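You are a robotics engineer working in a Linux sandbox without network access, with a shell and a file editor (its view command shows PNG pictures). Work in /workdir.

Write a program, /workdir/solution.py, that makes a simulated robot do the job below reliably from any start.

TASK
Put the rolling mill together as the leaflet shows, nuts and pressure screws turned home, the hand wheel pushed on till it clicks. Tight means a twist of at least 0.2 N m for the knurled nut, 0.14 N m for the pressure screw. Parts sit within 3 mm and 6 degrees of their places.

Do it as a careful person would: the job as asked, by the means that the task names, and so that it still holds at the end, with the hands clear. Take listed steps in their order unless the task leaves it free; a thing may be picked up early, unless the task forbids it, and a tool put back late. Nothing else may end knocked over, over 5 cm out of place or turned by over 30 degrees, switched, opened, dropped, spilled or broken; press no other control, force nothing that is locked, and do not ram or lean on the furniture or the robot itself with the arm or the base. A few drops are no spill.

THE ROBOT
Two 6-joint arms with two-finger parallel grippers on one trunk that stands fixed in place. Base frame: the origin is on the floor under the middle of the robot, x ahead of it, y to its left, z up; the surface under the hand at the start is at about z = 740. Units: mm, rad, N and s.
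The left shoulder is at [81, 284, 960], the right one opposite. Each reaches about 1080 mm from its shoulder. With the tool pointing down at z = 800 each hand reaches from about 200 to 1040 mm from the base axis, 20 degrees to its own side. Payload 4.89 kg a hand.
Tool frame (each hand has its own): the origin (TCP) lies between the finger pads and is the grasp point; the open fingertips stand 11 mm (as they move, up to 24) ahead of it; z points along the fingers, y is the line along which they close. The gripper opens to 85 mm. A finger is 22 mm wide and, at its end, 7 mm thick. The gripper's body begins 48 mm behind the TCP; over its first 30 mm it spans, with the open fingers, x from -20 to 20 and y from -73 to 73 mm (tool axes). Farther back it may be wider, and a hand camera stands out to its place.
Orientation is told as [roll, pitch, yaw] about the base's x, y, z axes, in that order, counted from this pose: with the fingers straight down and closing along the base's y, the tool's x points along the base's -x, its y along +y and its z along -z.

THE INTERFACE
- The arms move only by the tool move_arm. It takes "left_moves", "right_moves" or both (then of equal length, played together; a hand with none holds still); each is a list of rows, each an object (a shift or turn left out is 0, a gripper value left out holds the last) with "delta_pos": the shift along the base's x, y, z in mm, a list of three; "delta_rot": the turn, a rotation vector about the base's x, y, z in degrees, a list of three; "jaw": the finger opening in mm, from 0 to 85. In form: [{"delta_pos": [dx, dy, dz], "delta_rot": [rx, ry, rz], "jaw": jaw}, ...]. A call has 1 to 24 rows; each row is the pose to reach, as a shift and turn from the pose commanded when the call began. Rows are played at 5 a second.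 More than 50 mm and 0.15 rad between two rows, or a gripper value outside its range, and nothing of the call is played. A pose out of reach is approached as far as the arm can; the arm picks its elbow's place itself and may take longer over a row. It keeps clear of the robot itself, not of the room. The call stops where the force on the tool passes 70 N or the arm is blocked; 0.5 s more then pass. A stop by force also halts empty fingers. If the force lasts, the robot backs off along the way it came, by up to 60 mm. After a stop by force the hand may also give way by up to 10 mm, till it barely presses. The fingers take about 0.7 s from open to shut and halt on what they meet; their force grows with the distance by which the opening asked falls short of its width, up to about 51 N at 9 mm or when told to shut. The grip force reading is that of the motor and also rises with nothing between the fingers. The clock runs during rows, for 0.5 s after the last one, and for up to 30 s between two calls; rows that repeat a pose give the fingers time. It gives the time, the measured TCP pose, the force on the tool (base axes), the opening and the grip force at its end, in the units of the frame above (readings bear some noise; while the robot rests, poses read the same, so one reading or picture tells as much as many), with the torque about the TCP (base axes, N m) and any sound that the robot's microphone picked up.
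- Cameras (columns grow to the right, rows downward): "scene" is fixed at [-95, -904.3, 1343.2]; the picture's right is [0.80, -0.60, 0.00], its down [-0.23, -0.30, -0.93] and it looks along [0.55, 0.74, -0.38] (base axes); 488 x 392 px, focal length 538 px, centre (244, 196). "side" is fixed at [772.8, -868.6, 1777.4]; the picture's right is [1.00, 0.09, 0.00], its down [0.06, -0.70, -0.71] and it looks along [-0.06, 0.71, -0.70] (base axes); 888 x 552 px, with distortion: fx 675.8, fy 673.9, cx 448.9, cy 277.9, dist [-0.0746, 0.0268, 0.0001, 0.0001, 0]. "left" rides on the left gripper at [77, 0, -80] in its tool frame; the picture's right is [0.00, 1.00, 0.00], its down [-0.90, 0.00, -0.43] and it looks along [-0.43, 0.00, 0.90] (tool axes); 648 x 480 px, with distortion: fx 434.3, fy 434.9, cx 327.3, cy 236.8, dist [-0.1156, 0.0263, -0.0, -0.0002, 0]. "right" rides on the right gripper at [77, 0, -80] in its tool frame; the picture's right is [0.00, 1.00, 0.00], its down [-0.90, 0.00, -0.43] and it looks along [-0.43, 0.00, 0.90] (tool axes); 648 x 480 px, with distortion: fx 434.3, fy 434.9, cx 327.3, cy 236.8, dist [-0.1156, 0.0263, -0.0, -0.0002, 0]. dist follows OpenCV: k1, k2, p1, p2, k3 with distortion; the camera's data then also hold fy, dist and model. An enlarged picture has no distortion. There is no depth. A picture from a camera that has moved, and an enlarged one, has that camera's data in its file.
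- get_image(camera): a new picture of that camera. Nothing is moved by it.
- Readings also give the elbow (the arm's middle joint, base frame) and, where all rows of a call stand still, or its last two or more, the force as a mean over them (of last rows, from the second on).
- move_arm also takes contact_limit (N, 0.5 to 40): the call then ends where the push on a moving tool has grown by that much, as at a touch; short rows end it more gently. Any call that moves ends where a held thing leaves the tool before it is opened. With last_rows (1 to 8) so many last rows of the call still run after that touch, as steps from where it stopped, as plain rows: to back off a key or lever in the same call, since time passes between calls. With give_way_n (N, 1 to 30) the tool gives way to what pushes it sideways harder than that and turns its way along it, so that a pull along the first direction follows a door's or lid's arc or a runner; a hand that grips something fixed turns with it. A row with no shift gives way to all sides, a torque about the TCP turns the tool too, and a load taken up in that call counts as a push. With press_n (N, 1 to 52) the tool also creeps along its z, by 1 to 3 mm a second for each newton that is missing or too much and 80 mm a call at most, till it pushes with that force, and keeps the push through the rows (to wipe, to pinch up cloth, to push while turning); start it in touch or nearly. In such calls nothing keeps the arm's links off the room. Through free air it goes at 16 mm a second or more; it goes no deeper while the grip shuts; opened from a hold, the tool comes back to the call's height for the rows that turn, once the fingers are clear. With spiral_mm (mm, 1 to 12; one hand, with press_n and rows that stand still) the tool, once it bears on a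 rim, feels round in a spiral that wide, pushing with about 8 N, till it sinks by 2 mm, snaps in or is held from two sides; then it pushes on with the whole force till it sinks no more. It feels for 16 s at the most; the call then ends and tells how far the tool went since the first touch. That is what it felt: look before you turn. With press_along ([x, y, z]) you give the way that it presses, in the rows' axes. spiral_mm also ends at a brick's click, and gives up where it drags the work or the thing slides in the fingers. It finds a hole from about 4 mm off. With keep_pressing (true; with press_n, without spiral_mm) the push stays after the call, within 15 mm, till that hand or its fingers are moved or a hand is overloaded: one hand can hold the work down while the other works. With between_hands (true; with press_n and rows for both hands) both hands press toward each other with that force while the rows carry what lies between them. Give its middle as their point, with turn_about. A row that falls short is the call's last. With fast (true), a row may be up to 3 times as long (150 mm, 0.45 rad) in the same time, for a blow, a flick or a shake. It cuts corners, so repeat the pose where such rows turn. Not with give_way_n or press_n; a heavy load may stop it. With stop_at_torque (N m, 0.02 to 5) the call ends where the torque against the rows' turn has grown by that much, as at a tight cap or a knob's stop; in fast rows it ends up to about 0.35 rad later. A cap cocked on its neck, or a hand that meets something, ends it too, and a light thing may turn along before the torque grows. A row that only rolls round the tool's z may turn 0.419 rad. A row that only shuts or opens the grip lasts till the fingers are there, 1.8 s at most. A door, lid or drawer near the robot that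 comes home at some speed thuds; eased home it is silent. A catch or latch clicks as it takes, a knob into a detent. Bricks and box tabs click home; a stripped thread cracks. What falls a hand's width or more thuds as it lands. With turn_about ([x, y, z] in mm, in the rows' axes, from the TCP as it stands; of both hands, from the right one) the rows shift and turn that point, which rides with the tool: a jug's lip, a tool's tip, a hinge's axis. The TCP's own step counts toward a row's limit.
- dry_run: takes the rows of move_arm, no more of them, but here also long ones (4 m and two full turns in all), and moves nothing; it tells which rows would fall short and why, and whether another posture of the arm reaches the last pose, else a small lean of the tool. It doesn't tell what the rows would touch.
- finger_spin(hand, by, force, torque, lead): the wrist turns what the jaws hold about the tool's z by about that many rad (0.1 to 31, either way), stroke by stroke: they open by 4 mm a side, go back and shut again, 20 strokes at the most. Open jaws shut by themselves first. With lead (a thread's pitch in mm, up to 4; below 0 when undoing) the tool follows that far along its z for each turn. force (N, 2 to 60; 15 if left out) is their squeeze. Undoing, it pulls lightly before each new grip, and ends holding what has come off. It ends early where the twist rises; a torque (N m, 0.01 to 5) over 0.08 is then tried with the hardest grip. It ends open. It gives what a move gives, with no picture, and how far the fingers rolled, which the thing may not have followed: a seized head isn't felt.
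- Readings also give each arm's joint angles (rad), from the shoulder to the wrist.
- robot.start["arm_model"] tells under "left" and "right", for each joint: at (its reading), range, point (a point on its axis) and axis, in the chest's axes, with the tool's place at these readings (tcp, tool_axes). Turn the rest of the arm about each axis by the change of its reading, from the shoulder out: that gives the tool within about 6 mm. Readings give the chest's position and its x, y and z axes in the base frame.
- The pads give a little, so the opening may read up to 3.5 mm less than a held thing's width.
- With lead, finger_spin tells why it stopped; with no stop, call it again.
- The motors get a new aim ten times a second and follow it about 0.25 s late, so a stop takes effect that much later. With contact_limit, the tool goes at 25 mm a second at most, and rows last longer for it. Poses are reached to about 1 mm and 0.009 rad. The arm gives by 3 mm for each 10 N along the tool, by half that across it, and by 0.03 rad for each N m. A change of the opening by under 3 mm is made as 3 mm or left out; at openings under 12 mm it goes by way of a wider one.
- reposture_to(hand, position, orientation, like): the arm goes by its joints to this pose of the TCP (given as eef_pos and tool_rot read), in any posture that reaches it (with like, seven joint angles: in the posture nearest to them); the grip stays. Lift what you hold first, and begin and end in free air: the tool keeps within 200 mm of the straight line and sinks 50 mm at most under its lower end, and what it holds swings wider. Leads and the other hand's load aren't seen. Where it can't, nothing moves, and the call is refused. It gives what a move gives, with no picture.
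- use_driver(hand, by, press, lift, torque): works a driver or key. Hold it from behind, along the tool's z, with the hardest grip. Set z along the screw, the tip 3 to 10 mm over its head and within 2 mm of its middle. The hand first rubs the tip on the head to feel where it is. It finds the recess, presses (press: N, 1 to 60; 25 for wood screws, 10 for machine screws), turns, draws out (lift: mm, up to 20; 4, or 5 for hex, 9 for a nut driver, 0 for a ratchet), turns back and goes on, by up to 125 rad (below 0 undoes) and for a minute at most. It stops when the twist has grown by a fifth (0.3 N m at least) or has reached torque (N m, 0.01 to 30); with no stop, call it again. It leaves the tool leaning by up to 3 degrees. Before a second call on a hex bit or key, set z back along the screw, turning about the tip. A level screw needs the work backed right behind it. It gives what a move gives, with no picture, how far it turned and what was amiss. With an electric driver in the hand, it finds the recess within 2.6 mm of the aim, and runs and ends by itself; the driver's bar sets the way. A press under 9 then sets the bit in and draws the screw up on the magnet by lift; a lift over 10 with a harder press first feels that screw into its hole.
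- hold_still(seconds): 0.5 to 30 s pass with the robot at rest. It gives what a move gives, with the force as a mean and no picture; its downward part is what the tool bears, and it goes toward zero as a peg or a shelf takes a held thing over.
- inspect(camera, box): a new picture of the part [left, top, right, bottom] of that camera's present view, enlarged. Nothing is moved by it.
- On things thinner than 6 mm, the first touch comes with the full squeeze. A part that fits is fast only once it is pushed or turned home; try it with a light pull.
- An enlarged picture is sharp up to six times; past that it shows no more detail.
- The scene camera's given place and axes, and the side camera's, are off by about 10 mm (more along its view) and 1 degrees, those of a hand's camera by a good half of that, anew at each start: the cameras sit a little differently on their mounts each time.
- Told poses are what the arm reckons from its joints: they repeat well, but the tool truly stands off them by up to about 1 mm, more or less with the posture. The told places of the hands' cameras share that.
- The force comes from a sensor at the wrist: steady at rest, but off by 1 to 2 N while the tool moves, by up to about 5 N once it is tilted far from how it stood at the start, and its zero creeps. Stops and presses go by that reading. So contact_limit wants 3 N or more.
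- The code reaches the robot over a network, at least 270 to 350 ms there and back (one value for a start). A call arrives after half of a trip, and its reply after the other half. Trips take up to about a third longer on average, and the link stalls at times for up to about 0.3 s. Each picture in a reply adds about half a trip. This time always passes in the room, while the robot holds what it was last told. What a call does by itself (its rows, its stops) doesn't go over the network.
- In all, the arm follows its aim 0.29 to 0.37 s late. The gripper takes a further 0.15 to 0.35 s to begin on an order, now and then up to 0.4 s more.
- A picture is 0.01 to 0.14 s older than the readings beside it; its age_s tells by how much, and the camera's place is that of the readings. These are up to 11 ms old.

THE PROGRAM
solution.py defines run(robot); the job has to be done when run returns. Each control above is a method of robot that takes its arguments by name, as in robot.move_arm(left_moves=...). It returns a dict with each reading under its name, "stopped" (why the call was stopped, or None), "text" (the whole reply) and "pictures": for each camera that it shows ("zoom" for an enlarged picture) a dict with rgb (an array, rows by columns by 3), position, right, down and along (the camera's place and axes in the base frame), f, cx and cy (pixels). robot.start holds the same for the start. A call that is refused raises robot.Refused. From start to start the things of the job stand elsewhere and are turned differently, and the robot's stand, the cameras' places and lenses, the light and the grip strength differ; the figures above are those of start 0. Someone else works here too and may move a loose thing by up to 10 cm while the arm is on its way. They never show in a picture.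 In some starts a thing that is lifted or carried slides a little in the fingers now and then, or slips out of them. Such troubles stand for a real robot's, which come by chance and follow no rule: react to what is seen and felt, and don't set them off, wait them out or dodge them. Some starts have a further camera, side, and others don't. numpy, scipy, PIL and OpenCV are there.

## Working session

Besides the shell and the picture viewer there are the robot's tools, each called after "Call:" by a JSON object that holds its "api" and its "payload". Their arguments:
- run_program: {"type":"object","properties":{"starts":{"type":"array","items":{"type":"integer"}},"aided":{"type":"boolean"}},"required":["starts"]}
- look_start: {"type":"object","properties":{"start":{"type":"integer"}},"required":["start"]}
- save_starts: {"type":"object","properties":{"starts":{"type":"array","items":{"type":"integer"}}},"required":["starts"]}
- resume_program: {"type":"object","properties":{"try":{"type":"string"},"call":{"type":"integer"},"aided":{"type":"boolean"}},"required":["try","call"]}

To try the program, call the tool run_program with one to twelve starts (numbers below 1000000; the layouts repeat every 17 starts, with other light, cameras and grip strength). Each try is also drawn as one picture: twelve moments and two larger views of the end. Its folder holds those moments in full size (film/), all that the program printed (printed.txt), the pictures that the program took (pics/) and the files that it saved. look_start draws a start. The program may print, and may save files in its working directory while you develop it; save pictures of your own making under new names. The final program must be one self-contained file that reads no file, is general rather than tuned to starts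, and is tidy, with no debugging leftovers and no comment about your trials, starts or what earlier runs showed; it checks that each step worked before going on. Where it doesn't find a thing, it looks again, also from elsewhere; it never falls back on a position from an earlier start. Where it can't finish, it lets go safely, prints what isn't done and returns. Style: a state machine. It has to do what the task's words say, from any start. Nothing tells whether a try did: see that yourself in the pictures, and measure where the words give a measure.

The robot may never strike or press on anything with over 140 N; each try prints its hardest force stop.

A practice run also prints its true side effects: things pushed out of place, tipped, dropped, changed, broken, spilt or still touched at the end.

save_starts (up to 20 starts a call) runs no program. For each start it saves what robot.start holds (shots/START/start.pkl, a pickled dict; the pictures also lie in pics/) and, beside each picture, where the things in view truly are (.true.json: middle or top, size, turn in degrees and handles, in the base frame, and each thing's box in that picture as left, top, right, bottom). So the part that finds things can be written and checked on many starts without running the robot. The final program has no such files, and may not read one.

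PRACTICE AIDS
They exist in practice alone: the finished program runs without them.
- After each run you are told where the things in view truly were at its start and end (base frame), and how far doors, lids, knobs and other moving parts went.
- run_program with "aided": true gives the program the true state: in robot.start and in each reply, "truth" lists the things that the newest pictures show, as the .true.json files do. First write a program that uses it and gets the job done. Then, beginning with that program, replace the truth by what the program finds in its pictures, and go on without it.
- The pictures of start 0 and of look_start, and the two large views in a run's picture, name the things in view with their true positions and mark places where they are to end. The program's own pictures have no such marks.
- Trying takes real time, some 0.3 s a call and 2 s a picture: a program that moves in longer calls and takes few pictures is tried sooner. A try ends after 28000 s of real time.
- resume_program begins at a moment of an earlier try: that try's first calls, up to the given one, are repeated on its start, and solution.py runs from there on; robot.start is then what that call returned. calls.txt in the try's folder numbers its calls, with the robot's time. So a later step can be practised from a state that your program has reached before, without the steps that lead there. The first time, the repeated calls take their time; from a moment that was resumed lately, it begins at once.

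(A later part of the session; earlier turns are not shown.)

```bash
cd /workdir && cat src/b_parts.py src/d_arm.py
```

```text
# ---------------------------------------------------------------- the gripper


def fingertip(opening):
    """How far the fingertips stand ahead of the TCP."""
    return np.sqrt(57.15 ** 2 - (opening / 2 - 5.5) ** 2) - 32.5


def pad_shape():
    """The pad of the finger on +y, with its inner face at y = 0 and its tip at z = 0."""
    arc = [(5 * np.cos(angle) - 5, 5 * np.sin(angle) + 6) for angle in np.linspace(0, np.pi / 2, 7)]
    outline = [(-37.5, -11)] + [(z, -x) for z, x in arc[::-1]] + arc + [(-37.5, 11)]
    return Shape([Prism(outline, 0, 6.55, 1)], [np.array([[(11, 1.55, -37.5), (11, 1.55, -5), X, X]])],
                 [box(-7.5, 7.5, 6.55, 12.5, -47.5, -7)], 0.7)


@functools.cache
def hand_shape(opening, camera=True):
    """The gripper in the tool's frame."""
    inner, tip = opening / 2, fingertip(opening)
    swing = np.radians(29) - np.arcsin((inner - 5.5) / 57.15)
    solids = [box(-15, 15, -24, 24, -70, -50), box(-15, 15, -42, 42, -100, -66), cylinder(39, -150, -94, count=12),
              box(-53, -28, -18, 18, -118, -80)]
    if camera:
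        solids += [box(60, 99, -15, 15, -118, -80), box(35, 62, -7, 7, -128, -98)]
    for side in (1, -1):
        knuckle = (side * (30.6 + 32 * np.cos(swing)), 32 * np.sin(swing) - 83.5)
        pivot, heel = (side * (inner + 7.7), tip - 44.5), (side * (inner + 25.7), tip - 51)
        solids += [bar((side * 13.2, -77.5), pivot, 6, 19.5), bar((side * 30.6, -83.5), knuckle, 8, 13.6),
                   bar(knuckle, heel, 6, 13.6), bar(pivot, heel, 6, 9),
                   box(-7.5, 7.5, side * (inner + 6), side * (inner + 13), tip - 45, tip - 7),
                   box(-11, 11, side * inner, side * (inner + 7), tip - 37.5, tip)]
    return Shape(solids, spacing=3)


PAD = pad_shape()

# ---------------------------------------------------------------- the parts

GREEN, BLUE, RED, GOLD, GLARE, DARK, GREY = range(7)


@dataclass(eq=False)
class Grip:
    """A pose of the tool in a part's frame. Only a `firm` grip will do to fit the part.

    twins: the turns of the part at which the grip can be taken, where that is not at all of them.
    """
    tool: np.ndarray
    width: float
    cost: float
    firm: bool
    twins: list = None


def pinches(point, across, width, toward, tilts, depths=(4,), cost=0.0, firm=True, aside=0.0):
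    """Grips that close along `across`, with the fingertips `depths` beyond a point and tilted about that line.

    aside: how far tilted fingers are drawn up along their tips, to pinch a low part with their corners.
    """
    grips = []
    for tilt, depth, flip in itertools.product(tilts, depths, (1, -1)):
        tool = np.eye(4)
        tool[:3, 1], tool[:3, 2] = flip * across, twist(np.r_[0, 0, 0, tilt * across])[:3, :3] @ toward
        tool[:3, 0] = np.cross(tool[:3, 1], tool[:3, 2])
        tool[:3, 3] = point + tool[:3, :3] @ (-aside * np.sign(tool[:3, 0] @ toward), 0, depth - fingertip(width))
        grips.append(Grip(tool, width, cost + min(abs(tilt), 60) / 10 + 0.4 * (depths[0] - depth), firm))
    return grips


def turns(axis, step):
    return [twist(np.r_[0, 0, 0, angle * axis]) for angle in range(0, 360, step)]


@dataclass(eq=False)
class Kind:
    """What a sort of thing looks like, how it can lie and be held, and which turns leave it the same.

    downs: the directions in its own frame that can point down when it lies on the table.
    spin: the axis about which it looks the same at any angle.
    stand: its pose over the table when it stands in its holder.
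    contents: for a holder, the parts that come in it, and where.
    rivals: turns that change it, but leave most of its edges where they were.
    hollow: its inside and outside are told apart by colour alone.
    pushes: poses of the fingertips just short of where they can push it into its seat.
    """
    name: str
    shape: Shape
    colours: tuple
    downs: list = field(default_factory=lambda: [-Z])
    twins: list = field(default_factory=lambda: turns(Z, 180))
    spin: np.ndarray = None
    grips: list = ()
    stand: np.ndarray = None
    contents: list = ()
    rivals: list = ()
    hollow: bool = False
    pushes: list = ()

    def __post_init__(self):
        distinct = {}
        for grip in sorted(self.grips, key=lambda grip: grip.cost):
            distinct.setdefault(min(tuple(np.round(twin @ grip.tool, 2).flat) for twin in self.twins), grip)
        self.grips = list(distinct.values())
        top = np.array([0, 0, self.shape.high[2] + 3])
        if not self.pushes:
            self.pushes = pinches(top, Y, 13, -Z, (0,), (0,)) + pinches(top + 3 * Z, Y, 13, -Z, (20, -20), (0,))
        self.rests = [self.resting(down) for down in self.downs]

    @property
    def sure(self):
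        """The score above which it is taken to be there. The round parts in the holders show few of their edges."""
        return 0.5 if self.stand is None else 0.37

    def resting(self, down):
        """Its pose over the table with a direction of its own pointing down."""
        rest = np.eye(4)
        rest[:3, :3] = Rotation.align_vectors([-Z], [down])[0].as_matrix()
        middle = apply(rest, self.shape.centre)
        return shifted(rest, (-middle[0], -middle[1], -apply(rest, self.shape.corners)[:, 2].min()))

    def leanings(self):
        """Poses like the resting ones, spread over all the ways in which it can lean on something."""
        poses, taken = [], np.zeros((1, 3))
        for down in unit(np.vstack([self.downs, np.random.default_rng(0).normal(size=(3000, 3))])):
            if (taken @ down).max() < (0.97 if self.spin is None else 0.995):
                poses.append(self.resting(down))
                taken = np.vstack([taken, [twin[:3, :3] @ down for twin in self.twins]])
        return [rest for rest in poses if apply(rest, self.shape.centre)[2] < 45]


SLIGHT = (0, 5, -5, 10, -10, 15, -15, 20, -20, 30, -30, 40, -40)
STEEP = (37, -37, 45, -45, 53, -53, 60, -60)
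AROUND = range(-165, 181, 15)
FLIPS = [pose(), pose(yaw=180), pose(roll=180), pose(pitch=180)]
# What turns a bridge plate upside down.
OVERTURN = pose(z=12, roll=180)


def flips(height):
    return [pose(z=height / 2) @ flip @ pose(z=-height / 2) for flip in FLIPS]


def frame_shape():
    solids = [box(-79, 79, -75.8, 107.7, 0, 12.6), box(-29, 29, 68.4, 72.4, 12.6, 23.5),
              box(-29, 29, 99.3, 103.3, 12.6, 23.5)]
    bolts = []
    for a in (1, -1):
        solids += [box(-18.25, 18.25, a * 41.35, a * 62.65, 12.6, 41.7), box(a * 29, a * 33, 68.4, 103.3, 12.6, 23.5),
                   box(a * 52.7, a * 70.9, -16.9, 16.9, 12.6, 55.3), box(a * 57.5, a * 66.5, -10.7, 10.7, 55.3, 71.6)]
        for b in (1, -1):
            stud = (a * 35, b * 52)
            solids += [box(a * 18.25, a * 46.65, b * 41.35, b * 62.65, 12.6, 136.7),
                       cylinder(4, 136.7, 160.3, stud, count=12), cylinder(3, 160.3, 161.3, stud, count=12)]
            bolts.append(cylinder(9, 12.6, 20.2, (a * 67, b * 62), count=8))
    return Shape(solids, plain=bolts)


def bearing(name, height, groove_above, groove_below, pinch_height):
    xs = -9.45 * np.cos(np.linspace(0, np.pi, 9))
    groove = np.sqrt(np.maximum(9.45 ** 2 - xs ** 2, 0))
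    top, bottom = height - groove_above * groove, groove_below * groove
    solids = [Prism([(bottom[i], xs[i]), (top[i], xs[i]), (top[i + 1], xs[i + 1]), (bottom[i + 1], xs[i + 1])],
                    -15, 15, 1) for i in range(8)]
    for a in (1, -1):
        solids += [box(a * 9.45, a * 17.5, -11.55, 11.55, 0, height),
                   box(a * 9.45, a * 22.5, 11.55, 15, 0, height), box(a * 9.45, a * 22.5, -15, -11.55, 0, height)]
    middle = np.array([0, 0, height / 2])
    grips = pinches(pinch_height * Z, Y, 30, -Z, SLIGHT, (5, 3))
    grips += pinches(middle, Y, 30, -Z, AROUND, (6, 2, -2), 3, False)
    for side in (1, -1):
        grips += pinches(middle + 9 * side * Y, X, 45, -side * Y, range(-75, 76, 15), (8, 3, 0), 5, False)
    same_ends = groove_above == groove_below
    return Kind(name, Shape(solids, spacing=1.2), (GOLD, GLARE), [-Z, Y, X] + [Z] * (not same_ends),
                flips(height) if same_ends else turns(Z, 180), grips=grips, rivals=flips(height)[3:] * (not same_ends))


def roller(name, shaft_end, tip_end):
    sections = [(20, -36, 36), (9, shaft_end, 77), (21.3, 77, 91)] + [(6, tip_end, shaft_end)] * (tip_end < shaft_end)
    shape = Shape([cylinder(*section, axis=1) for section in sections], spacing=1.5)
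    grips = pinches(4 * Y, X, 40, -Z, (0, 8, -8, 16, -16, 24, -24), (8,))
    grips += [grip for y in (4, 22, -22) for grip in pinches(y * Y, X, 40, -Z, SLIGHT, (7, 3), 5, y == 4)]
    grips += [grip for y in (50, 56) for grip in pinches(y * Y, X, 18, -Z, (0,), (12, 6), y / 3, False)]
    return Kind(name, shape, (GREY, GLARE, DARK), twins=turns(Y, 10), spin=Y, grips=grips, stand=pose(z=27))


def plate():
    """Its two faces look alike, but its thread takes a screw from above only."""
    holes = [mark(circle(radius, (x, 0), 16), level, facing) for x, radius in ((-35, 4.75), (0, 5.5), (35, 4.75))
             for level, facing in ((12, 1), (0, -1))]
    grips = pinches(7 * Z, Y, 24, -Z, SLIGHT, (4.5, 3, 1, -1))
    grips += pinches(7 * Z, Y, 24, -Z, (40, -40, 45, -45, 50, -50), (-3, -5), 4, False)
    grips += [Grip(OVERTURN @ grip.tool, grip.width, grip.cost, False) for grip in grips]
    grips += pinches(6 * Z, Z, 12, -Y, (0, 20, -20), (2, -3), 4, False)
    return Kind("bridge plate", Shape([box(-48, 48, -12, 12, 0, 12)], holes, spacing=1.2), (BLUE,), [-Z, Y, X],
                grips=grips)


def nut():
    shape = Shape([cylinder(12.4, 4.5, 14), cylinder(11.7, 14, 14.8), cylinder(8.1, 0, 4.5)],
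                  [mark(circle(4.35), 14.8), mark(circle(4.35), 0, -1)], spacing=1)
    grips = pinches(9 * Z, Y, 24.8, -Z, (0,), (5.5,))
    grips += pinches(9 * Z, Y, 24.8, -Z, [*SLIGHT[3:], *AROUND], (5, 2.5, 0), 12, False)
    grips += pinches(7.5 * Z, Y, 24.8, Z, STEEP, (3,), 12, False, 8)
    return Kind("knurled nut", shape, (GOLD, GLARE), [-Z, Z, X], turns(Z, 15), Z, grips)


def screw():
    lobes = [cylinder(6.2, 37.5, 47.8, centre, count=12) for centre in circle(11.6, count=10)]
    shape = Shape([cylinder(4.55, 0, 37.5, count=16), cylinder(13, 37.5, 47.8, count=10), *lobes], spacing=1.2)
    grips = pinches(43.1 * Z, Y, 34, -Z, (0,), (7,))
    grips += pinches(43.1 * Z, Y, 34, -Z, AROUND, (5, 2), 12, False)
    grips += pinches(20.6 * Z, Y, 9, Z, STEEP, (6,), 16, False)
    return Kind("pressure screw", shape, (DARK, GREY), [Z, (1, 0, -0.345)], turns(Z, 36), grips=grips,
                stand=pose(z=3.4))


def feed_table():
    shape = Shape([box(-24, 24, -25.3, 25.3, 22.5, 25.3), box(-24, 24, 25.3, 28, 22.5, 32.3),
                   box(-24, 24, -28, -25.3, 22.5, 32.3), box(-12, 12, -17, 17, 0, 22.5)], spacing=1.2)
    grips = [grip for x in (0, 9, -9, 15, -15, 19, -19)
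             for grip in pinches((x, 0, 27), Y, 56, -Z, (*SLIGHT, 8, -8, 12, -12), (9,), (x / 12) ** 2)]
    grips += pinches(25 * Z, Y, 56, -Z, AROUND, (6,), 4, False) + pinches(24 * Z, X, 48, -Z, AROUND, (8,), 5, False)
    grips += pinches(9 * Z, Y, 34, Z, STEEP, (4,), 5, False) + pinches(9 * Z, X, 24, Z, STEEP, (2,), 6, False)
    return Kind("feed table", shape, (GREY, GLARE), [-Z, Z, (0, 1, -0.49), (1, 0, -0.53)], grips=grips)


def guard():
    shape = Shape([box(-27.8, 27.8, 9.9, 12.4, 0, 118), box(-25.3, 25.3, -12.4, 9.9, 115.5, 118),
                   box(-27.8, -25.3, -12.4, 9.9, 0, 118), box(25.3, 27.8, -12.4, 9.9, 0, 118)], spacing=1.5)
    grips = pinches((0, 2, 102), X, 55.6, -Z, (*SLIGHT, 50, -50, 60, -60), (8, 3))
    grips += pinches((0, 0, 102), Y, 24.8, -Z, AROUND, (8,), 6, False)
    grips += pinches((0, 0, 75), X, 55.6, -Z, AROUND, (6, 1), 4, False)
    return Kind("gear guard", shape, (GOLD, GLARE), [-Z, Y, -Y, X, -X, Z], [pose()], grips=grips,
                rivals=flips(118)[1:], hollow=True)


def wheel():
    outer, bevel, inner = (circle(radius, count=36) for radius in (47, 45, 39))
    solids = [cylinder(13, -5, 14, axis=1)]
    for i, j in zip(range(-1, 35), range(36)):
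        solids += [Prism([inner[i], bevel[i], bevel[j], inner[j]], -7, 7, 1),
                   Prism([bevel[i], outer[i], outer[j], bevel[j]], -5, 5, 1)]
    bore = [mark(circle(6.25), 14, 1, 1), mark(circle(6.25), -5, -1, 1)]
    grips = pinches(43 * Z, Y, 14, -Z, (0,), (14, 6)) + pinches(43 * Z, Y, 14, -Z, (20, -20), (8,), 3)
    for angle, side in itertools.product((45, 38, 52), (Y, -Y)):
        outward = pose(pitch=angle)[:3, 2]
        between_spokes = pinches(43 * outward, outward, 10, side, STEEP, (3,), 6, aside=7)
        grips += [replace(grip, twins=turns(Y, 90)) for grip in between_spokes]
    pushes = [Grip(pose(y=-15, roll=-90 - tilt) @ pose(0, 6, 5 - fingertip(13), yaw=yaw), 13, 0, False)
              for tilt in (45, 35, 55) for yaw in (-90, 90)]
    return Kind("hand wheel", Shape(solids, bore, spacing=1.5), (RED,), [-Y, Y, -Z], turns(Y, 10), Y, grips,
                stand=pose(z=52.2), pushes=pushes)


FRAME = Kind("frame", frame_shape(), (BLUE,), twins=[pose()])
SADDLE = bearing("saddle bearing", 20, True, False, 10)
DOUBLE = bearing("double bearing", 40.5, True, True, 28)
ARCH = bearing("arch bearing", 32, False, True, 26)
LONG_ROLLER = roller("long roller", -82, -99)
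SHORT_ROLLER = roller("short roller", -70, -70)
PLATE, NUT, SCREW, FEED_TABLE, GUARD, WHEEL = plate(), nut(), screw(), feed_table(), guard(), wheel()
PARTS = [SADDLE, DOUBLE, ARCH, LONG_ROLLER, SHORT_ROLLER, PLATE, NUT, SCREW, FEED_TABLE, GUARD, WHEEL]

RIBS = [box(x + a * 19, x + a * 23, -30, 30, 7, 12) for x in (43, -43) for a in (1, -1)]
HOLDERS = [
    Kind("roller cradle", Shape([box(-74.5, 74.5, -49.7, 49.7, 0, 7), *RIBS]), (GOLD, GREY, GLARE, DARK),
         twins=[pose()], contents=[(LONG_ROLLER, pose(-43, 0, 27)), (SHORT_ROLLER, pose(43, 0, 27))]),
    Kind("wheel stand", Shape([box(-45, 45, -30, 30, 0, 5), box(-40, 40, 8, 18, 5, 29), box(-40, 40, -18, -8, 5, 29)]),
         (GOLD, RED), twins=[pose()], contents=[(WHEEL, pose(z=52.2))]),
    Kind("screw block", Shape([box(-18, 18, -55, 55, 0, 20)]), (GOLD, DARK, GREY),
         contents=[(SCREW, pose(0, 36, 3.4)), (SCREW, pose(0, -36, 3.4))]),
]

LEAFLET = Kind("leaflet", Shape([Prism([(0, 0), (263, 154), (0, 195)], -212, 212, 1)], spacing=8),
               (BLUE, RED, GOLD, GLARE, DARK, GREY), twins=[pose()])

# What stands round the bench, in the frame's coordinates: the table top, two walls and a window sill.
GREEN_TOP = Shape([box(x, x + 106, y, y + 112, -1, 0) for x in range(-228, 408, 106) for y in range(-596, 524, 112)],
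                  spacing=500)
TABLE = Shape([box(-250, 445, -1500, 550, -60, 0)], spacing=100)
ROOM = Shape([box(-1200, 600, 548, 700, -60, 1200), box(443, 600, -1500, 700, -60, 1200),
              box(-1200, -395, 487, 560, 258, 294)], spacing=100)
# The wrist, with its housings, gives the sill a wider berth.
BERTH = Shape([box(-1200, -375, 445, 560, 240, 310)], spacing=100)
# The robot's own stand, in the base frame.
STAND = Shape([box(-200, 180, -600, 600, 0, 800)], spacing=100)

# ---------------------------------------------------------------- the leaflet

# `length` is how far before its seat a part stands on its thread.
Thread = namedtuple("Thread", "lead length torque")


@dataclass(eq=False)
class Step:
    """One part and its seat in the frame's coordinates.

    way: the direction in which it goes in; entry: how far before the seat it can first touch the mill;
    rim: how far before the seat it has to find its guide; slack: how far it may slide home by itself.
    gauges: for a screw that is only tried in its thread and taken out again, the step of the plate with that thread.
    """
    kind: Kind
    seat: np.ndarray
    entry: float
    rim: float
    slack: float = 0.0
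    thread: Thread = None
    way: np.ndarray = field(default_factory=lambda: -Z)
    gauges: "Step" = None

    @property
    def clicks(self):
        return self.kind is WHEEL

    @property
    def guided(self):
        """So near to its seat the part has surely found its guide."""
        return self.thread.length + 1.5 if self.thread else self.slack + 3.5

    def leaving(self, tool):
        """The pose to which the open hand draws back from the seat."""
        return raised(tool, self.entry + 10) if self.way[2] else tool @ pose(z=-50)


def leaflet():
    sides = (52, -52)
    return [
        *(Step(SADDLE, pose(0, y, 42), 120, 95, 14) for y in sides),
        Step(LONG_ROLLER, pose(z=62), 120, 20),
        *(Step(DOUBLE, pose(0, y, 62), 100, 75, 2) for y in sides),
        Step(SHORT_ROLLER, pose(z=102.6), 80, 20),
        *(Step(ARCH, pose(0, y, 102.8), 59, 35, 3) for y in sides),
        *(Step(PLATE, pose(0, y, 137), 25, 25) for y in sides),
        *(Step(NUT, pose(x, y, 149), 13, 13, thread=Thread(1.25, 8.8, 0.3)) for x in (35, -35) for y in sides),
        *(Step(SCREW, pose(0, y, 137.9), 30, 12, thread=Thread(1.25, 7.8, 0.21)) for y in sides),
        *(Step(FEED_TABLE, pose(x, 0, 56), 110, 16) for x in (62, -62)),
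        Step(GUARD, pose(0, 85.8, 14), 175, 10),
        Step(WHEEL, pose(0, -96, 62), 18, 18, way=Y),
    ]


# ---------------------------------------------------------------- the arms

TOLD_MOUNT = pose(77, 0, -80, roll=-25.5, yaw=90)
# How far the tool may rest from its aim, in mm and degrees.
PLAY = np.array([0.8, 0.8, 0.8, 0.4, 0.4, 0.4])
# How far the arm gives under a push, in mm for each newton.
GIVE = 0.36


class Trouble(Exception):
    """A step did not go as it should."""


def rigid(position, x_axis, y_axis, z_axis):
    left, _, right = np.linalg.svd(np.c_[x_axis, y_axis, z_axis])
    result = np.eye(4)
    result[:3, :3], result[:3, 3] = left @ right, position
    return result


def camera_pose(data):
    return rigid(data["position"], data["right"], data["down"], data["along"])


def cross(a, b):
    return np.array([a[1] * b[2] - a[2] * b[1], a[2] * b[0] - a[0] * b[2], a[0] * b[1] - a[1] * b[0]])


class Arm:
    """Kinematics of one arm, in the posture with the elbow up."""

    UPPER, FORE, ASIDE, WRIST, TOOL = 425.0, 392.0, 134.0, 100.0, 242.0
    STRETCH = 812.0
    # Stretches of the row of balls that `bulk` gives.
    MOVING, FROM_ELBOW, FOREARM, WRIST_END = slice(8, -2), slice(24, -2), slice(24, 40), slice(30, -2)

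    def __init__(self, side, start):
        model = start["arm_model"][side]
        self.side, self.sign = side, 1 if side == "left" else -1
        self.base = np.add(start["chest position"], model["point"][0])
        self.limits = np.delete(np.array(model["range"], float), 2, 0) + (0.06, -0.06)
        self.limits[4] = 0.5, np.pi - 0.5
        self.parking = pose(330, 400, 1150, pitch=180) if side == "left" else pose(290, -560, 1150, pitch=180, yaw=-30)

    def joints(self, tool):
        """The joint angles for a pose of the tool, or None where it is out of reach."""
        forward = tool[:3, 2]
        wrist = tool[:3, 3] - self.TOOL * forward - self.base
        radius = np.hypot(wrist[0], wrist[1])
        if radius < 1.3 * self.ASIDE:
            return None
        swing = np.arctan2(wrist[1], wrist[0]) + self.sign * np.arcsin(self.ASIDE / radius)
        out, left = np.array([np.cos(swing), np.sin(swing), 0]), np.array([-np.sin(swing), np.cos(swing), 0])
        link = unit(cross(forward, left))
        far, high = (wrist - self.WRIST * link) @ out, wrist[2] - self.WRIST * link[2]
        span = np.hypot(far, high)
        if not 120 < span < self.STRETCH:
            return None
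        elbow = np.arccos((span ** 2 - self.UPPER ** 2 - self.FORE ** 2) / (2 * self.UPPER * self.FORE))
        lift = np.arctan2(far, high) - np.arctan2(self.FORE * np.sin(elbow), self.UPPER + self.FORE * np.cos(elbow))
        angles = np.array([-self.sign * swing, lift, elbow, lift + elbow + np.arctan2(link[2], link @ out),
                           np.arccos(np.clip(-self.sign * forward @ left, -1, 1)),
                           -self.sign * np.arctan2(-tool[:3, 0] @ cross(forward, link), -tool[:3, 0] @ link)])
        return angles if ((angles > self.limits[:, 0]) & (angles < self.limits[:, 1])).all() else None

    def chain(self, angles):
        """The tool's pose for joint angles, and the links as rods (start, end, radius)."""
        swing, lift, elbow, nod, lean, roll = angles * (-self.sign, 1, 1, 1, 1, -self.sign)
        out, left = np.array([np.cos(swing), np.sin(swing), 0]), np.array([-np.sin(swing), np.cos(swing), 0])
        inward = -self.sign * left
        middle = self.base + self.UPPER * (np.sin(lift) * out + np.cos(lift) * Z)
        end = middle + self.FORE * (np.sin(lift + elbow) * out + np.cos(lift + elbow) * Z)
        link = np.cos(nod - lift - elbow) * out + np.sin(nod - lift - elbow) * Z
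        corner = end + self.ASIDE * inward
        wrist = corner + self.WRIST * link
        forward = np.cos(lean) * inward + np.sin(lean) * cross(left, link)
        x_axis = -np.cos(roll) * link - np.sin(roll) * cross(forward, link)
        tool = np.eye(4)
        tool[:3] = np.array([x_axis, cross(forward, x_axis), forward, wrist + self.TOOL * forward]).T
        return tool, [(self.base - 160 * Z, self.base, 75), (self.base + 138 * inward, middle + 138 * inward, 55),
                      (middle + 20 * inward, middle + 150 * inward, 56), (middle + 7 * inward, end + 7 * inward, 42),
                      (end - 16 * inward, corner, 42), (corner - 20 * link, wrist, 42),
                      (wrist - 20 * forward, wrist + 85 * forward, 42)]

    @functools.lru_cache(8)
    def bulk(self, angles):
        """Centres and radii of balls that fill the links; the last two enclose the gripper."""
        tool, rods = self.chain(np.array(angles))
        shares = np.linspace(0, 1, 8)[:, None]
        centres = [start + shares * (end - start) for start, end, _ in rods] + [apply(tool, [-90 * Z, 0 * Z])]
        return np.vstack(centres), np.r_[np.repeat([radius for *_, radius in rods], len(shares)), 100.0, 100.0]


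class Hand(Arm):
    """One arm with its gripper and camera. `aim` is the pose last commanded, `tool` the one last read.

    The tool's readings and the camera's told places differ by a steady `bias`; poses are kept in the camera's terms.
    """

    def __init__(self, robot, side):
        super().__init__(side, robot.start)
        self.robot = robot
        self.bias, self.looks, self.clicked, self.blocked = np.zeros(3), 0, False, []
        self.read(robot.start)
        self.aim = self.tool
        self.mount = TOLD_MOUNT

    def read(self, reply):
        def reading(name):
            return reply[f"{self.side}_{name}"]

        self.tool = pose(*(self.bias + reading("eef_pos")), *np.degrees(reading("tool_rot"))) @ pose(pitch=180)
        self.angles = np.delete(np.array(reading("joint angles"), float), 2)
        self.opening, self.squeeze = reading("grip_width"), reading("gripper_force")
        self.clicked |= bool(re.search(r"heard:.*(snap|click)", reply["text"]))
        return reply

    def follow(self, poses, jaw=None, **options):
        """Move through the poses. Returns why the move was stopped, or None."""
        for first in range(0, len(poses), 24):
            steps = [difference(self.aim, target) for target in poses[first:first + 24]]
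            rows = [{"delta_pos": step[:3].tolist(), "delta_rot": step[3:].tolist()} for step in steps]
            if jaw is not None:
                rows[0]["jaw"] = float(np.clip(jaw, 0, 85))
            stop = self.read(self.robot.move_arm(**{f"{self.side}_moves": rows}, **options))["stopped"]
            if stop and "blocked" in stop:
                self.blocked.append(self.angles)
            if stop or "press_n" in options:
                self.aim = self.tool
                return stop
            self.aim = moved(self.aim, steps[-1])
        error = difference(self.aim, self.tool)
        short = np.linalg.norm(error[:3]) > 8
        if short and (angles := self.joints(self.aim)) is not None:
            self.blocked.append(angles)
        self.aim = moved(self.aim, error - 0.75 * np.clip(error, -PLAY, PLAY))
        return "the tool fell short of its aim" if short else None

    def glide(self, target, stride=25.0, **options):
        """Move in a straight line."""
        step = difference(self.aim, target)
        count = int(max(np.linalg.norm(step[:3]) / stride, np.linalg.norm(step[3:]) / 6)) + 1
        return self.follow([moved(self.aim, step * (k + 1) / count) for k in range(count)], **options)

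    def set_jaw(self, opening):
        self.follow([self.aim], jaw=opening)

    def press(self, way, forces, **options):
        """Push with one force after the other till something has clicked, then ease off."""
        for force in forces:
            self.follow([self.aim] * 8, press_n=force, press_along=way.tolist(), **options)
            if self.clicked:
                break
        self.glide(shifted(self.aim, -GIVE * force * way), 5)

    def spin(self, angle, thread):
        """Turn a part along its thread, stroke by stroke. Returns whether the twist rose to the thread's torque."""
        reply = self.read(self.robot.finger_spin(hand=self.side, by=angle, force=20, torque=thread.torque,
                                                 lead=float(np.copysign(thread.lead, angle))))
        self.aim = self.tool
        return "rose to the torque" in reply["text"]

    def picture(self, data):
        tool = camera_pose(data) @ inverse(TOLD_MOUNT)
        return Picture(data, tool, self.mount, [(hand_shape(round(max(self.opening, 0)), False), tool)])

    def look(self):
        picture = self.picture(self.robot.get_image(camera=self.side)["pictures"][self.side])
        self.looks += 1
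        change = (picture.tool - self.tool)[:3, 3] / self.looks
        self.bias, self.tool, self.aim = self.bias + change, shifted(self.tool, change), shifted(self.aim, change)
        return picture
```

```bash
cd /workdir && cat src/e_bench.py src/h_crew.py; cat x_flip.py; cat build.py
```

```text
# ---------------------------------------------------------------- the bench and the ways across it


@dataclass(eq=False)
class Thing:
    kind: Kind
    place: np.ndarray
    loose: bool = True
    score: float = 1.0

    @property
    def centre(self):
        return apply(self.place, self.kind.shape.centre)

    def overlaps(self, other):
        inside = apply(inverse(other.place) @ self.place, self.kind.shape.core)
        return (other.kind.shape.distance(inside) < 0).mean() > 0.15

    def turned(self, yaw):
        """Its place after a turn about the upright through its middle."""
        return pose(*self.centre, yaw=yaw) @ shifted(self.place, -self.centre)


class Bench:
    """What is known to stand on and round the bench, and how much room that leaves the arms."""

    # How high over the table an empty hand crosses it, and the lower heights at which a part is carried if it can be.
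    CROSSING, CARRYING = (140, 190, 230, 280), (65, 90, 125)

    def __init__(self, frame_place, hands):
        self.frame = Thing(FRAME, frame_place, loose=False)
        self.leaflet = Thing(LEAFLET, frame_place @ pose(x=190), loose=False)
        self.things = [self.frame, self.leaflet]
        self.hands = hands
        self.random = np.random.default_rng(0)

    @property
    def level(self):
        return self.frame.place[2, 3]

    @contextlib.contextmanager
    def supposing(self, things):
        actual, self.things = self.things, things
        try:
            yield
        finally:
            self.things = actual

    def solids(self, but=()):
        return [(thing.kind.shape, thing.place) for thing in self.things if thing not in but]

    def room_round(self, shape, place, but=()):
        """The gap between a shape and everything but the table top."""
        others = [*self.solids(but), (ROOM, self.frame.place), (STAND, np.eye(4))]
        return min(shape.gap(place, *other) for other in others)

    def height(self, shape, place):
        return apply(place, shape.corners)[:, 2].min() - self.level

    def arm_room(self, hand, angles):
        """The gap round an arm's links. It also shrinks toward postures in which the arm has been blocked."""
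        centres, radii = hand.bulk(tuple(angles))

        def gap(shape, place, links, allowance=0):
            return shape.nearest(apply(inverse(place), centres[links]), radii[links] + allowance)

        fixed = [*self.solids(), (ROOM, self.frame.place), (TABLE, self.frame.place)]
        return min(*(gap(shape, place, Arm.MOVING) for shape, place in fixed),
                   gap(STAND, np.eye(4), Arm.FROM_ELBOW), gap(BERTH, self.frame.place, Arm.WRIST_END),
                   gap(hand_shape(85), hand.chain(angles)[0], Arm.FOREARM, 20),
                   *(60 * np.abs(angles - posture)[:4].max() for posture in hand.blocked))

    def other(self, hand):
        return next(one for one in self.hands if one is not hand)

    def room_from_other_arm(self, hand, angles, parked=False):
        other = self.other(hand)
        centres, radii = hand.bulk(tuple(angles))
        others, other_radii = other.bulk(tuple(other.joints(other.parking) if parked else other.angles))
        return (np.linalg.norm(centres[:, None] - others, axis=2) - radii[:, None] - other_radii).min()

    def room(self, hand, angles, opening, load=None):
        """The least gap round a gripper and what it holds; round the arm's links a third of it will do."""
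        tool = hand.chain(angles)[0]
        bodies = [(hand_shape(round(opening)), tool)] + ([(load.shape, tool @ load.place)] if load else [])
        return min(3 * self.arm_room(hand, angles), self.room_from_other_arm(hand, angles),
                   *(min(self.room_round(*body), self.height(*body)) for body in bodies))

    def lowest(self, tool, load):
        """The height over the table of a gripper and what it holds."""
        return min(self.height(hand_shape(30), tool), self.height(load.shape, tool @ load.place) if load else np.inf)

    def aloft(self, hand, tool, height, load):
        """Joint angles that lift the tool till it and its load are at a height, drawn in as far as that needs."""
        lifted = raised(tool, max(height - self.lowest(tool, load), 0))
        inward = unit((hand.base - tool[:3, 3]) * (1, 1, 0))
        postures = (hand.joints(shifted(lifted, pull * inward)) for pull in range(0, 200, 10))
        return next((angles for angles in postures if angles is not None), None)

    def arch(self, hand, target, height, load, detour=(0, 0)):
        """The postures of a way that goes up to a height, across and down to a target; None for any out of reach."""
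        up, down = (self.aloft(hand, tool, height, load) for tool in (hand.tool, target))
        if up is None or down is None:
            return [hand.angles, up, None, down, hand.joints(target)]
        middle = shifted(hand.chain((up + down) / 2)[0], (*detour, 0))
        return [hand.angles, up, self.aloft(hand, middle, height, load), down, hand.joints(target)]

    def low_ways(self, hand, target, load):
        """Ways that keep a load low: they go round what is tall, or rise only near the target."""
        sides = np.vstack([circle(radius, count=12) for radius in (100, 145, 200)])
        for height in self.CARRYING:
            yield self.arch(hand, target, height, load)
            rise = self.lowest(target, load) - height
            if rise <= 0:
                yield from (self.arch(hand, target, height, load, side) for side in sides)
                continue
            for side in sides:
                *along, _ = self.arch(hand, shifted(target, (*side, -rise)), height, load)
                for over in (10, 40):
                    yield [*along, *(hand.joints(shifted(target, step)) for step in ((*side, over), over * Z, 0))]

    def exposure(self, hand, stops, load):
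        """A measure of how far a load could fall along a way, and of how easily it could bounce off the bench."""
        tools = np.array([hand.chain(angles)[0] for angles in stops])
        ahead, _, height, _ = (inverse(self.frame.place) @ tools @ load.place @ np.r_[load.shape.centre, 1]).T
        danger = np.exp(-2.5 * (ahead - TABLE.low[0]) / np.maximum(height, 40)) + height / 3000
        return self.rows_between(tools) @ (danger[:-1] + danger[1:])

    def route(self, hand, target, opening, load=None):
        """Poses that lead the tool to a target, clear of everything and well over the table, or None."""
        start, end = hand.angles, hand.joints(target)
        if end is None:
            return None
        ends = [(tool[:3, 3], self.room(hand, angles, opening, load), self.lowest(tool, load))
                for tool, angles in ((hand.tool, start), (target, end))]

        def free(angles, headroom=100):
            tool = hand.chain(angles)[0]
            gap = min(18, *(0.7 * room - 1 + 0.1 * np.linalg.norm(tool[:3, 3] - point) for point, room, _ in ends))
            floor = min(headroom, *(low - 15 + np.linalg.norm(tool[:2, 3] - point[:2]) / 2 for point, _, low in ends))
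            return (tool[2, 2] < -0.2 and self.lowest(tool, load) > floor and hand.joints(tool) is not None
                    and self.room(hand, angles, opening, load) >= gap)

        def clear(stops):
            return all(map(free, self.sweep(hand, stops)[:-1]))

        def clear_low_down(stops):
            return (all(free(angles, 50) for angles in stops[-2:0:-1])
                    and all(free(angles, 50) for angles in self.sweep(hand, stops, 0.5)[:-1]))

        arches = [self.arch(hand, target, height, load) for height in self.CROSSING]
        ways = [stops for stops in [*arches, *(self.low_ways(hand, target, load) if load else ())]
                if all(angles is not None for angles in stops)]
        if load:
            ways.sort(key=lambda stops: self.exposure(hand, stops, load))
        near = [[start, end]] if np.linalg.norm(difference(hand.tool, target)[:2]) < 50 else []
        stops = next(filter(clear_low_down if load else clear, near + ways), None)
        if stops is None:
            stops = self.explore(hand, arches[1], free)
            if stops is None:
                return None
            stops = self.straighten(stops, clear)
        return [hand.chain(angles)[0] for angles in self.sweep(hand, stops, 1.0 if load else 1.25)]

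    def explore(self, hand, arch, free):
        """Postures that join the ends of a blocked way, found by growing a tree of free ones from each; or None."""
        start, up, _, down, end = arch
        trees = [[[start]], [[end]]]
        low = np.maximum(np.minimum(start, end) - 0.7, hand.limits[:, 0])
        high = np.minimum(np.maximum(start, end) + 0.7, hand.limits[:, 1])

        def grow(tree, aim, most):
            branch = min(tree, key=lambda branch: np.linalg.norm((branch[-1] - aim) * (3, 3, 2.5, 1.5, 1.5, 0.7)))
            for angles in itertools.takewhile(free, self.sweep(hand, [branch[-1], aim])[:most]):
                branch = [*branch, angles]
                tree.append(branch)
            return branch

        for tree, root, lifted in zip(trees, (start, end), (up, down)):
            sidesteps = [hand.joints(shifted(hand.chain(root)[0], (*side, 45))) for side in circle(80, count=8)]
            for aim in (*sidesteps, lifted):
                if aim is not None:
                    grow(tree, aim, None)
        for attempt in range(1600):
            one, other = trees if attempt % 2 else trees[::-1]
            nearby = one[self.random.integers(len(one))][-1] + self.random.normal(0, 0.2, 6)
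            first = grow(one, nearby if attempt % 4 < 2 else self.random.uniform(low, high), 6)
            second = grow(other, first[-1], None)
            if np.allclose(first[-1], second[-1]):
                return first + second[-2::-1] if attempt % 2 else second + first[-2::-1]
        return None

    @staticmethod
    def straighten(stops, clear):
        """Leave out the stops that a straight way can pass by."""
        kept = [0]
        while kept[-1] < len(stops) - 1:
            here = kept[-1]
            kept.append(next((there for there in range(len(stops) - 1, here + 1, -2)
                              if clear([stops[here], stops[there]])), here + 1))
        return [stops[index] for index in kept]

    @staticmethod
    def rows_between(tools):
        """How many rows of a move it takes to get from each pose to the next."""
        steps = np.array([difference(*pair) for pair in zip(tools, tools[1:])])
        return np.maximum(np.linalg.norm(steps[:, :3], axis=1) / 34, np.linalg.norm(steps[:, 3:], axis=1) / 5.8)

    def sweep(self, hand, stops, pace=1.0):
        """Postures along straight lines in joint space, so far apart that one row of a move reaches the next."""
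        postures = []
        for start, end in zip(stops, stops[1:]):
            shares = np.linspace(0, 1, 9)
            tools = [hand.chain(start + share * (end - start))[0] for share in shares]
            lengths = np.r_[0, np.cumsum(self.rows_between(tools))] / pace
            if lengths[-1] > 0.01:
                marks = np.linspace(0, lengths[-1], int(lengths[-1]) + 2)[1:]
                postures += [start + share * (end - start) for share in np.interp(marks, lengths, shares)]
        return postures or [stops[-1]]

    def viewpoints(self, hand, point, distance, elevation, bearing_angle, but=()):
        """Poses of the tool from which its camera sees a point, those nearest to a wished direction first."""
        blockers = self.solids(but)
        changes = sorted(itertools.product(range(-48, 49, 8), range(-180, 180, 15), (0, 0.25, -0.2)),
                         key=lambda change: abs(change[0]) + 0.5 * abs(change[1]) + 80 * abs(change[2]))
        for rise, swing, stretch in changes:
            if not 30 <= elevation + rise <= 90:
                continue
            camera = (pose(*point, yaw=bearing_angle + swing) @ pose(pitch=90 + elevation + rise)
                      @ pose(z=-distance * (1 + stretch), yaw=90))
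            tool = camera @ inverse(TOLD_MOUNT)
            angles = hand.joints(tool)
            if angles is None or self.height(hand_shape(85), tool) < 45:
                continue
            if min(self.arm_room(hand, angles), self.room_round(hand_shape(85), tool),
                   self.room_from_other_arm(hand, angles)) < 18:
                continue
            if not any(shape.hides(apply(inverse(place), [point]), apply(inverse(place), camera[:3, 3]))[0]
                       for shape, place in blockers):
                yield tool


# ---------------------------------------------------------------- moving about and looking

# Spots, in the frame's coordinates, round which the cameras see all of the bench.
SURVEY = [(-120, 420, 0), (130, 420, 0), (130, 200, 0), (-130, 200, 0),
          (-130, -40, 0), (130, -40, 0), (130, -350, 0), (-120, -350, 0)]
# A part that is seen so near to its seat, in mm, is home.
HOME = 2.2


class Hold:
    """A part in the fingers, as the hand's camera sees it. `place` is in the tool's frame."""

    SLIDE = (3, 0.5, 3, 1, 5, 2)

    def __init__(self, hand, bench, shape, places):
        """Begin with a part that is gripped but still rests, near one of some places."""
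        self.hand, self.bench, self.shape, self.width = hand, bench, shape, hand.opening
        picture = hand.look()
        place, support = max((settle(picture, shape, place, blockers=bench.solids()) for place in places),
                             key=lambda pair: pair[1])
        self.place, self.misfit = inverse(picture.tool) @ places[0], np.eye(4)
        if support > 0.35:
            self.place = inverse(picture.tool) @ place
            self.misfit = inverse(self.place) @ self.fit(picture, self.place)[0]
        note("held", support, difference(places[0], place), difference(self.place, self.place @ self.misfit))

    @property
    def lasts(self):
        return abs(self.hand.opening - self.width) < 4

    def in_view(self, picture):
        """Whether the things round it leave enough of the part to be seen."""
        seen = inverse(picture.mount) @ self.place
        shown, whole = (len(picture.outline(self.shape, seen, blockers)[0]) for blockers in (self.bench.solids(), ()))
        return shown > 0.4 * whole

    def fit(self, picture, place):
        found, support = settle(picture, self.shape, picture.tool @ place, self.SLIDE, (3, 2, 1.2, 0.7, 0.5),
                                self.bench.solids(), picture.tool)
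        return inverse(picture.tool) @ found, support

    def follow(self, picture):
        """Note how the part has slid. Returns how much, in mm or degrees."""
        if not self.in_view(picture):
            return 0.0
        expected = self.place @ self.misfit
        seen, support = self.fit(picture, expected)
        shifts = grid(picture.tool[:3, 0], picture.tool[:3, 2], 14, 1)
        pad = fingertip(self.width) - 8
        swung = [picture.tool @ pose(z=pad, pitch=angle) @ pose(z=-pad) @ expected for angle in range(-24, 25, 6)]
        rough = sorted((best_shift(picture, self.shape, place, shifts, blockers=()) for place in swung),
                       key=lambda pair: -pair[0])
        for _, place in rough[:3]:
            other, other_support = self.fit(picture, inverse(picture.tool) @ place)
            if other_support > support + 0.06:
                seen, support = other, other_support
        change = difference(expected, seen)
        slide = max(np.linalg.norm(change[:3]), 0.6 * np.linalg.norm(change[3:]))
        note("hold", support, change)
        if support < 0.35 or slide < 0.7:
            return 0.0
        self.place = seen @ inverse(self.misfit)
        return slide


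class Crew:
    """Both arms as they move over the bench and keep its map up to date."""

    def __init__(self, hands, bench):
        self.hands, self.bench = hands, bench

    def drive(self, hand, target, jaw=None, load=None):
        """Take a clear way to a pose. Returns whether there was one."""
        cramped = jaw is not None and jaw > hand.opening + 3 and self.bench.room(hand, hand.angles, jaw) < 8
        path = self.bench.route(hand, target, hand.opening if cramped else max(jaw or 0, hand.opening), load)
        if path is None:
            return False
        stop = hand.follow(path, jaw=None if cramped else jaw)
        if stop:
            raise Trouble(f"the {hand.side} arm was stopped on its way: {stop}")
        if cramped:
            hand.set_jaw(jaw)
        return True

    def park(self, hand):
        if np.linalg.norm(difference(hand.tool, hand.parking)) > 10 and not self.drive(hand, hand.parking):
            raise Trouble(f"the {hand.side} arm has no clear way back")

    def travel(self, hand, target, jaw=None, load=None):
        self.park(self.bench.other(hand))
        if not self.drive(hand, target, jaw, load):
            raise Trouble(f"the {hand.side} arm has no clear way")

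    def view(self, hand, point, distance, elevation, bearing_angle, jaw=85, but=()):
        """A picture of a point from about the wished direction, or None."""
        self.park(self.bench.other(hand))
        for tool in itertools.islice(self.bench.viewpoints(hand, point, distance, elevation, bearing_angle, but), 8):
            if self.drive(hand, tool, jaw):
                return hand.look()
        return None

    def nearer_first(self, point):
        return sorted(self.hands, key=lambda hand: np.linalg.norm(point - hand.base - hand.sign * 60 * Y))

    def glance(self, point, distance, elevation=64, bearing_angle=0, but=()):
        """A picture of a point from either hand, or None."""
        for hand in self.nearer_first(point):
            if picture := self.view(hand, point, distance, elevation, bearing_angle, but=but):
                return picture
        return None

    def examine(self, kind, place, hand):
        """Pictures of a thing, first from where most of it shows, with a given hand if that can be done."""
        centre, shape, solids = apply(place, kind.shape.centre), kind.shape, self.bench.solids()

        def shown(direction):
            eye = apply(pose(*centre, yaw=direction[1]) @ pose(pitch=90 + direction[0]), -250 * Z)
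            points = apply(place, shape.points[shape.visible(apply(inverse(place), eye))])
            hidden = [other.hides(apply(inverse(at), points), apply(inverse(at), eye)) for other, at in solids]
            return 1 - np.any(hidden, 0).mean() - abs(direction[1]) / 900

        directions = sorted(itertools.product((56, 44), range(-100, 101, 25)), key=shown, reverse=True)
        while directions:
            best = directions[0]
            directions = [direction for direction in directions if abs(direction[1] - best[1]) > 40]
            picture = (self.view(hand, centre, 230, *best, but=self.bench.things)
                       or self.glance(centre, 260, *best, self.bench.things))
            if picture:
                yield picture

    def place_leaflet(self):
        """The leaflet stands loose behind the frame, where the hands have to keep clear of it."""
        frame, level = self.bench.frame, self.bench.level
        places = [frame.place @ pose(x=190, yaw=yaw) for yaw in np.arange(-21, 22, 1.5)]
        for elevation, bearing_angle in ((56, 0), (44, -30), (44, 30)):
            picture = self.glance(apply(frame.place, (200, 0, 60)), 540, elevation, bearing_angle, self.bench.things)
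            seen = picture and find_large(Sighting(picture, level, [frame]), LEAFLET, places, grid(X, Y, 240, 4))
            if seen and seen.score > 0.4:
                note("leaflet", (inverse(frame.place) @ seen.place)[:3, 3], heading(seen.place), seen.score)
                self.bench.leaflet.place = pose(*seen.place[:2, 3], level, yaw=heading(seen.place))
                return

    def frame_in(self, picture, part):
        """The frame's place as one picture shows it, which is free of the arm's own small errors there."""
        frame = self.bench.frame
        blockers = [*self.bench.solids([frame]), part]
        place, support = settle(picture, FRAME.shape, frame.place, FRAME_PLAY, (2.5, 1.5, 1, 0.7), blockers)
        return place if support > 0.3 else frame.place

    def find_in_seat(self, step, hand):
        """How far short of its seat a part that is not on the map stands, or None where it is not seen there."""
        kind, best = step.kind, (0.0, None)
        spread = np.r_[0.4 + 3 * np.abs(step.way), 1, 1, 8 if step.thread else 1]
        for picture in itertools.islice(self.examine(kind, self.bench.frame.place @ step.seat, hand), 3):
            frame = self.frame_in(picture, (kind.shape, self.bench.frame.place @ step.seat))
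            sighting, seat, way = self.sighting(picture), frame @ step.seat, frame[:3, :3] @ step.way
            for back in np.arange(0, step.rim + 1, 4):
                for yaw in (0, 12, 24) if kind is SCREW else (0,):
                    seen = sighting.judge(kind, shifted(seat, -back * way) @ pose(yaw=yaw), spread)
                    best = max(best, (seen.score, difference(seen.place, seat)[:3] @ way), key=lambda pair: pair[0])
                if best[0] > 0.65 and abs(best[1]) < HOME:
                    break
            note("seat", *best)
            if best[0] > 0.45 and abs(best[1]) < HOME:
                break
        return best[1] if best[0] > 0.36 else None

    def sighting(self, picture):
        top = picture.silhouette(GREEN_TOP, self.bench.frame.place)
        return Sighting(picture, self.bench.level, self.bench.things, ~top)

    def refresh(self, picture, kinds, upright=True):
        """Drop what a picture shows to be gone and add what is new. Returns the spots that stay unexplained."""
        sighting = self.sighting(picture)
        for thing in [thing for thing in self.bench.things if thing.loose]:
            shown, match = sighting.colour_match(thing.kind, thing.place, thing)
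            if shown < 0.6:
                continue
            seen = sighting.reconsider(thing, sighting.judge(thing.kind, thing.place, but=thing), kinds, upright)
            if seen.score > seen.kind.sure and (seen.score > thing.score - 0.1 or thing.kind.hollow):
                thing.kind, thing.place, thing.score = seen.kind, seen.place, seen.score
                sighting.account_for(thing)
            elif seen.score < 0.3 and match < 0.55:
                self.bench.things.remove(thing)
                del sighting.masks[thing]
        found, spots = sighting.discover(kinds, upright)
        self.bench.things += found
        return spots
# practice only: both plates are believed to lie upside down, so that they get turned over and have to be turned back
STEPS = [8, 9, 10]; STOP_AT = 3
_lied = []
def HOOK(self, state):
    if state.__name__ == 'choose' and not _lied:
        _lied.append(1); self.tumbled = True
        for t in self.bench.things:
            if t.kind is PLATE: t.place = t.place @ OVERTURN
    if state.__name__ == 'judge_plate': _b.print('threaded', self.threaded, end='; ')
import glob,sys,pickle,base64,zlib,re
s=''.join(open(f).read() for f in sorted(glob.glob('/workdir/src/*.py')))
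if 'final' in sys.argv: s=re.sub(r'(?m)^ *note\(.*\n','',s)
else: s+=open('/workdir/devhook.py').read()
for a in sys.argv[1:]:
    if a.endswith('.py'): s+='\n'+open(a).read()
    elif a.endswith('.pkl'):
        s+='\nRESUME = '+repr(base64.b64encode(zlib.compress(open(a,'rb').read())).decode())+'\n'; print('resume at call',pickle.load(open(a,'rb'))['calls'])
    elif '=' in a: s+='\n'+a+'\n'
open('/workdir/solution.py','w').write(s)
compile(s,'solution.py','exec'); print(len(s.splitlines()),'lines')
```

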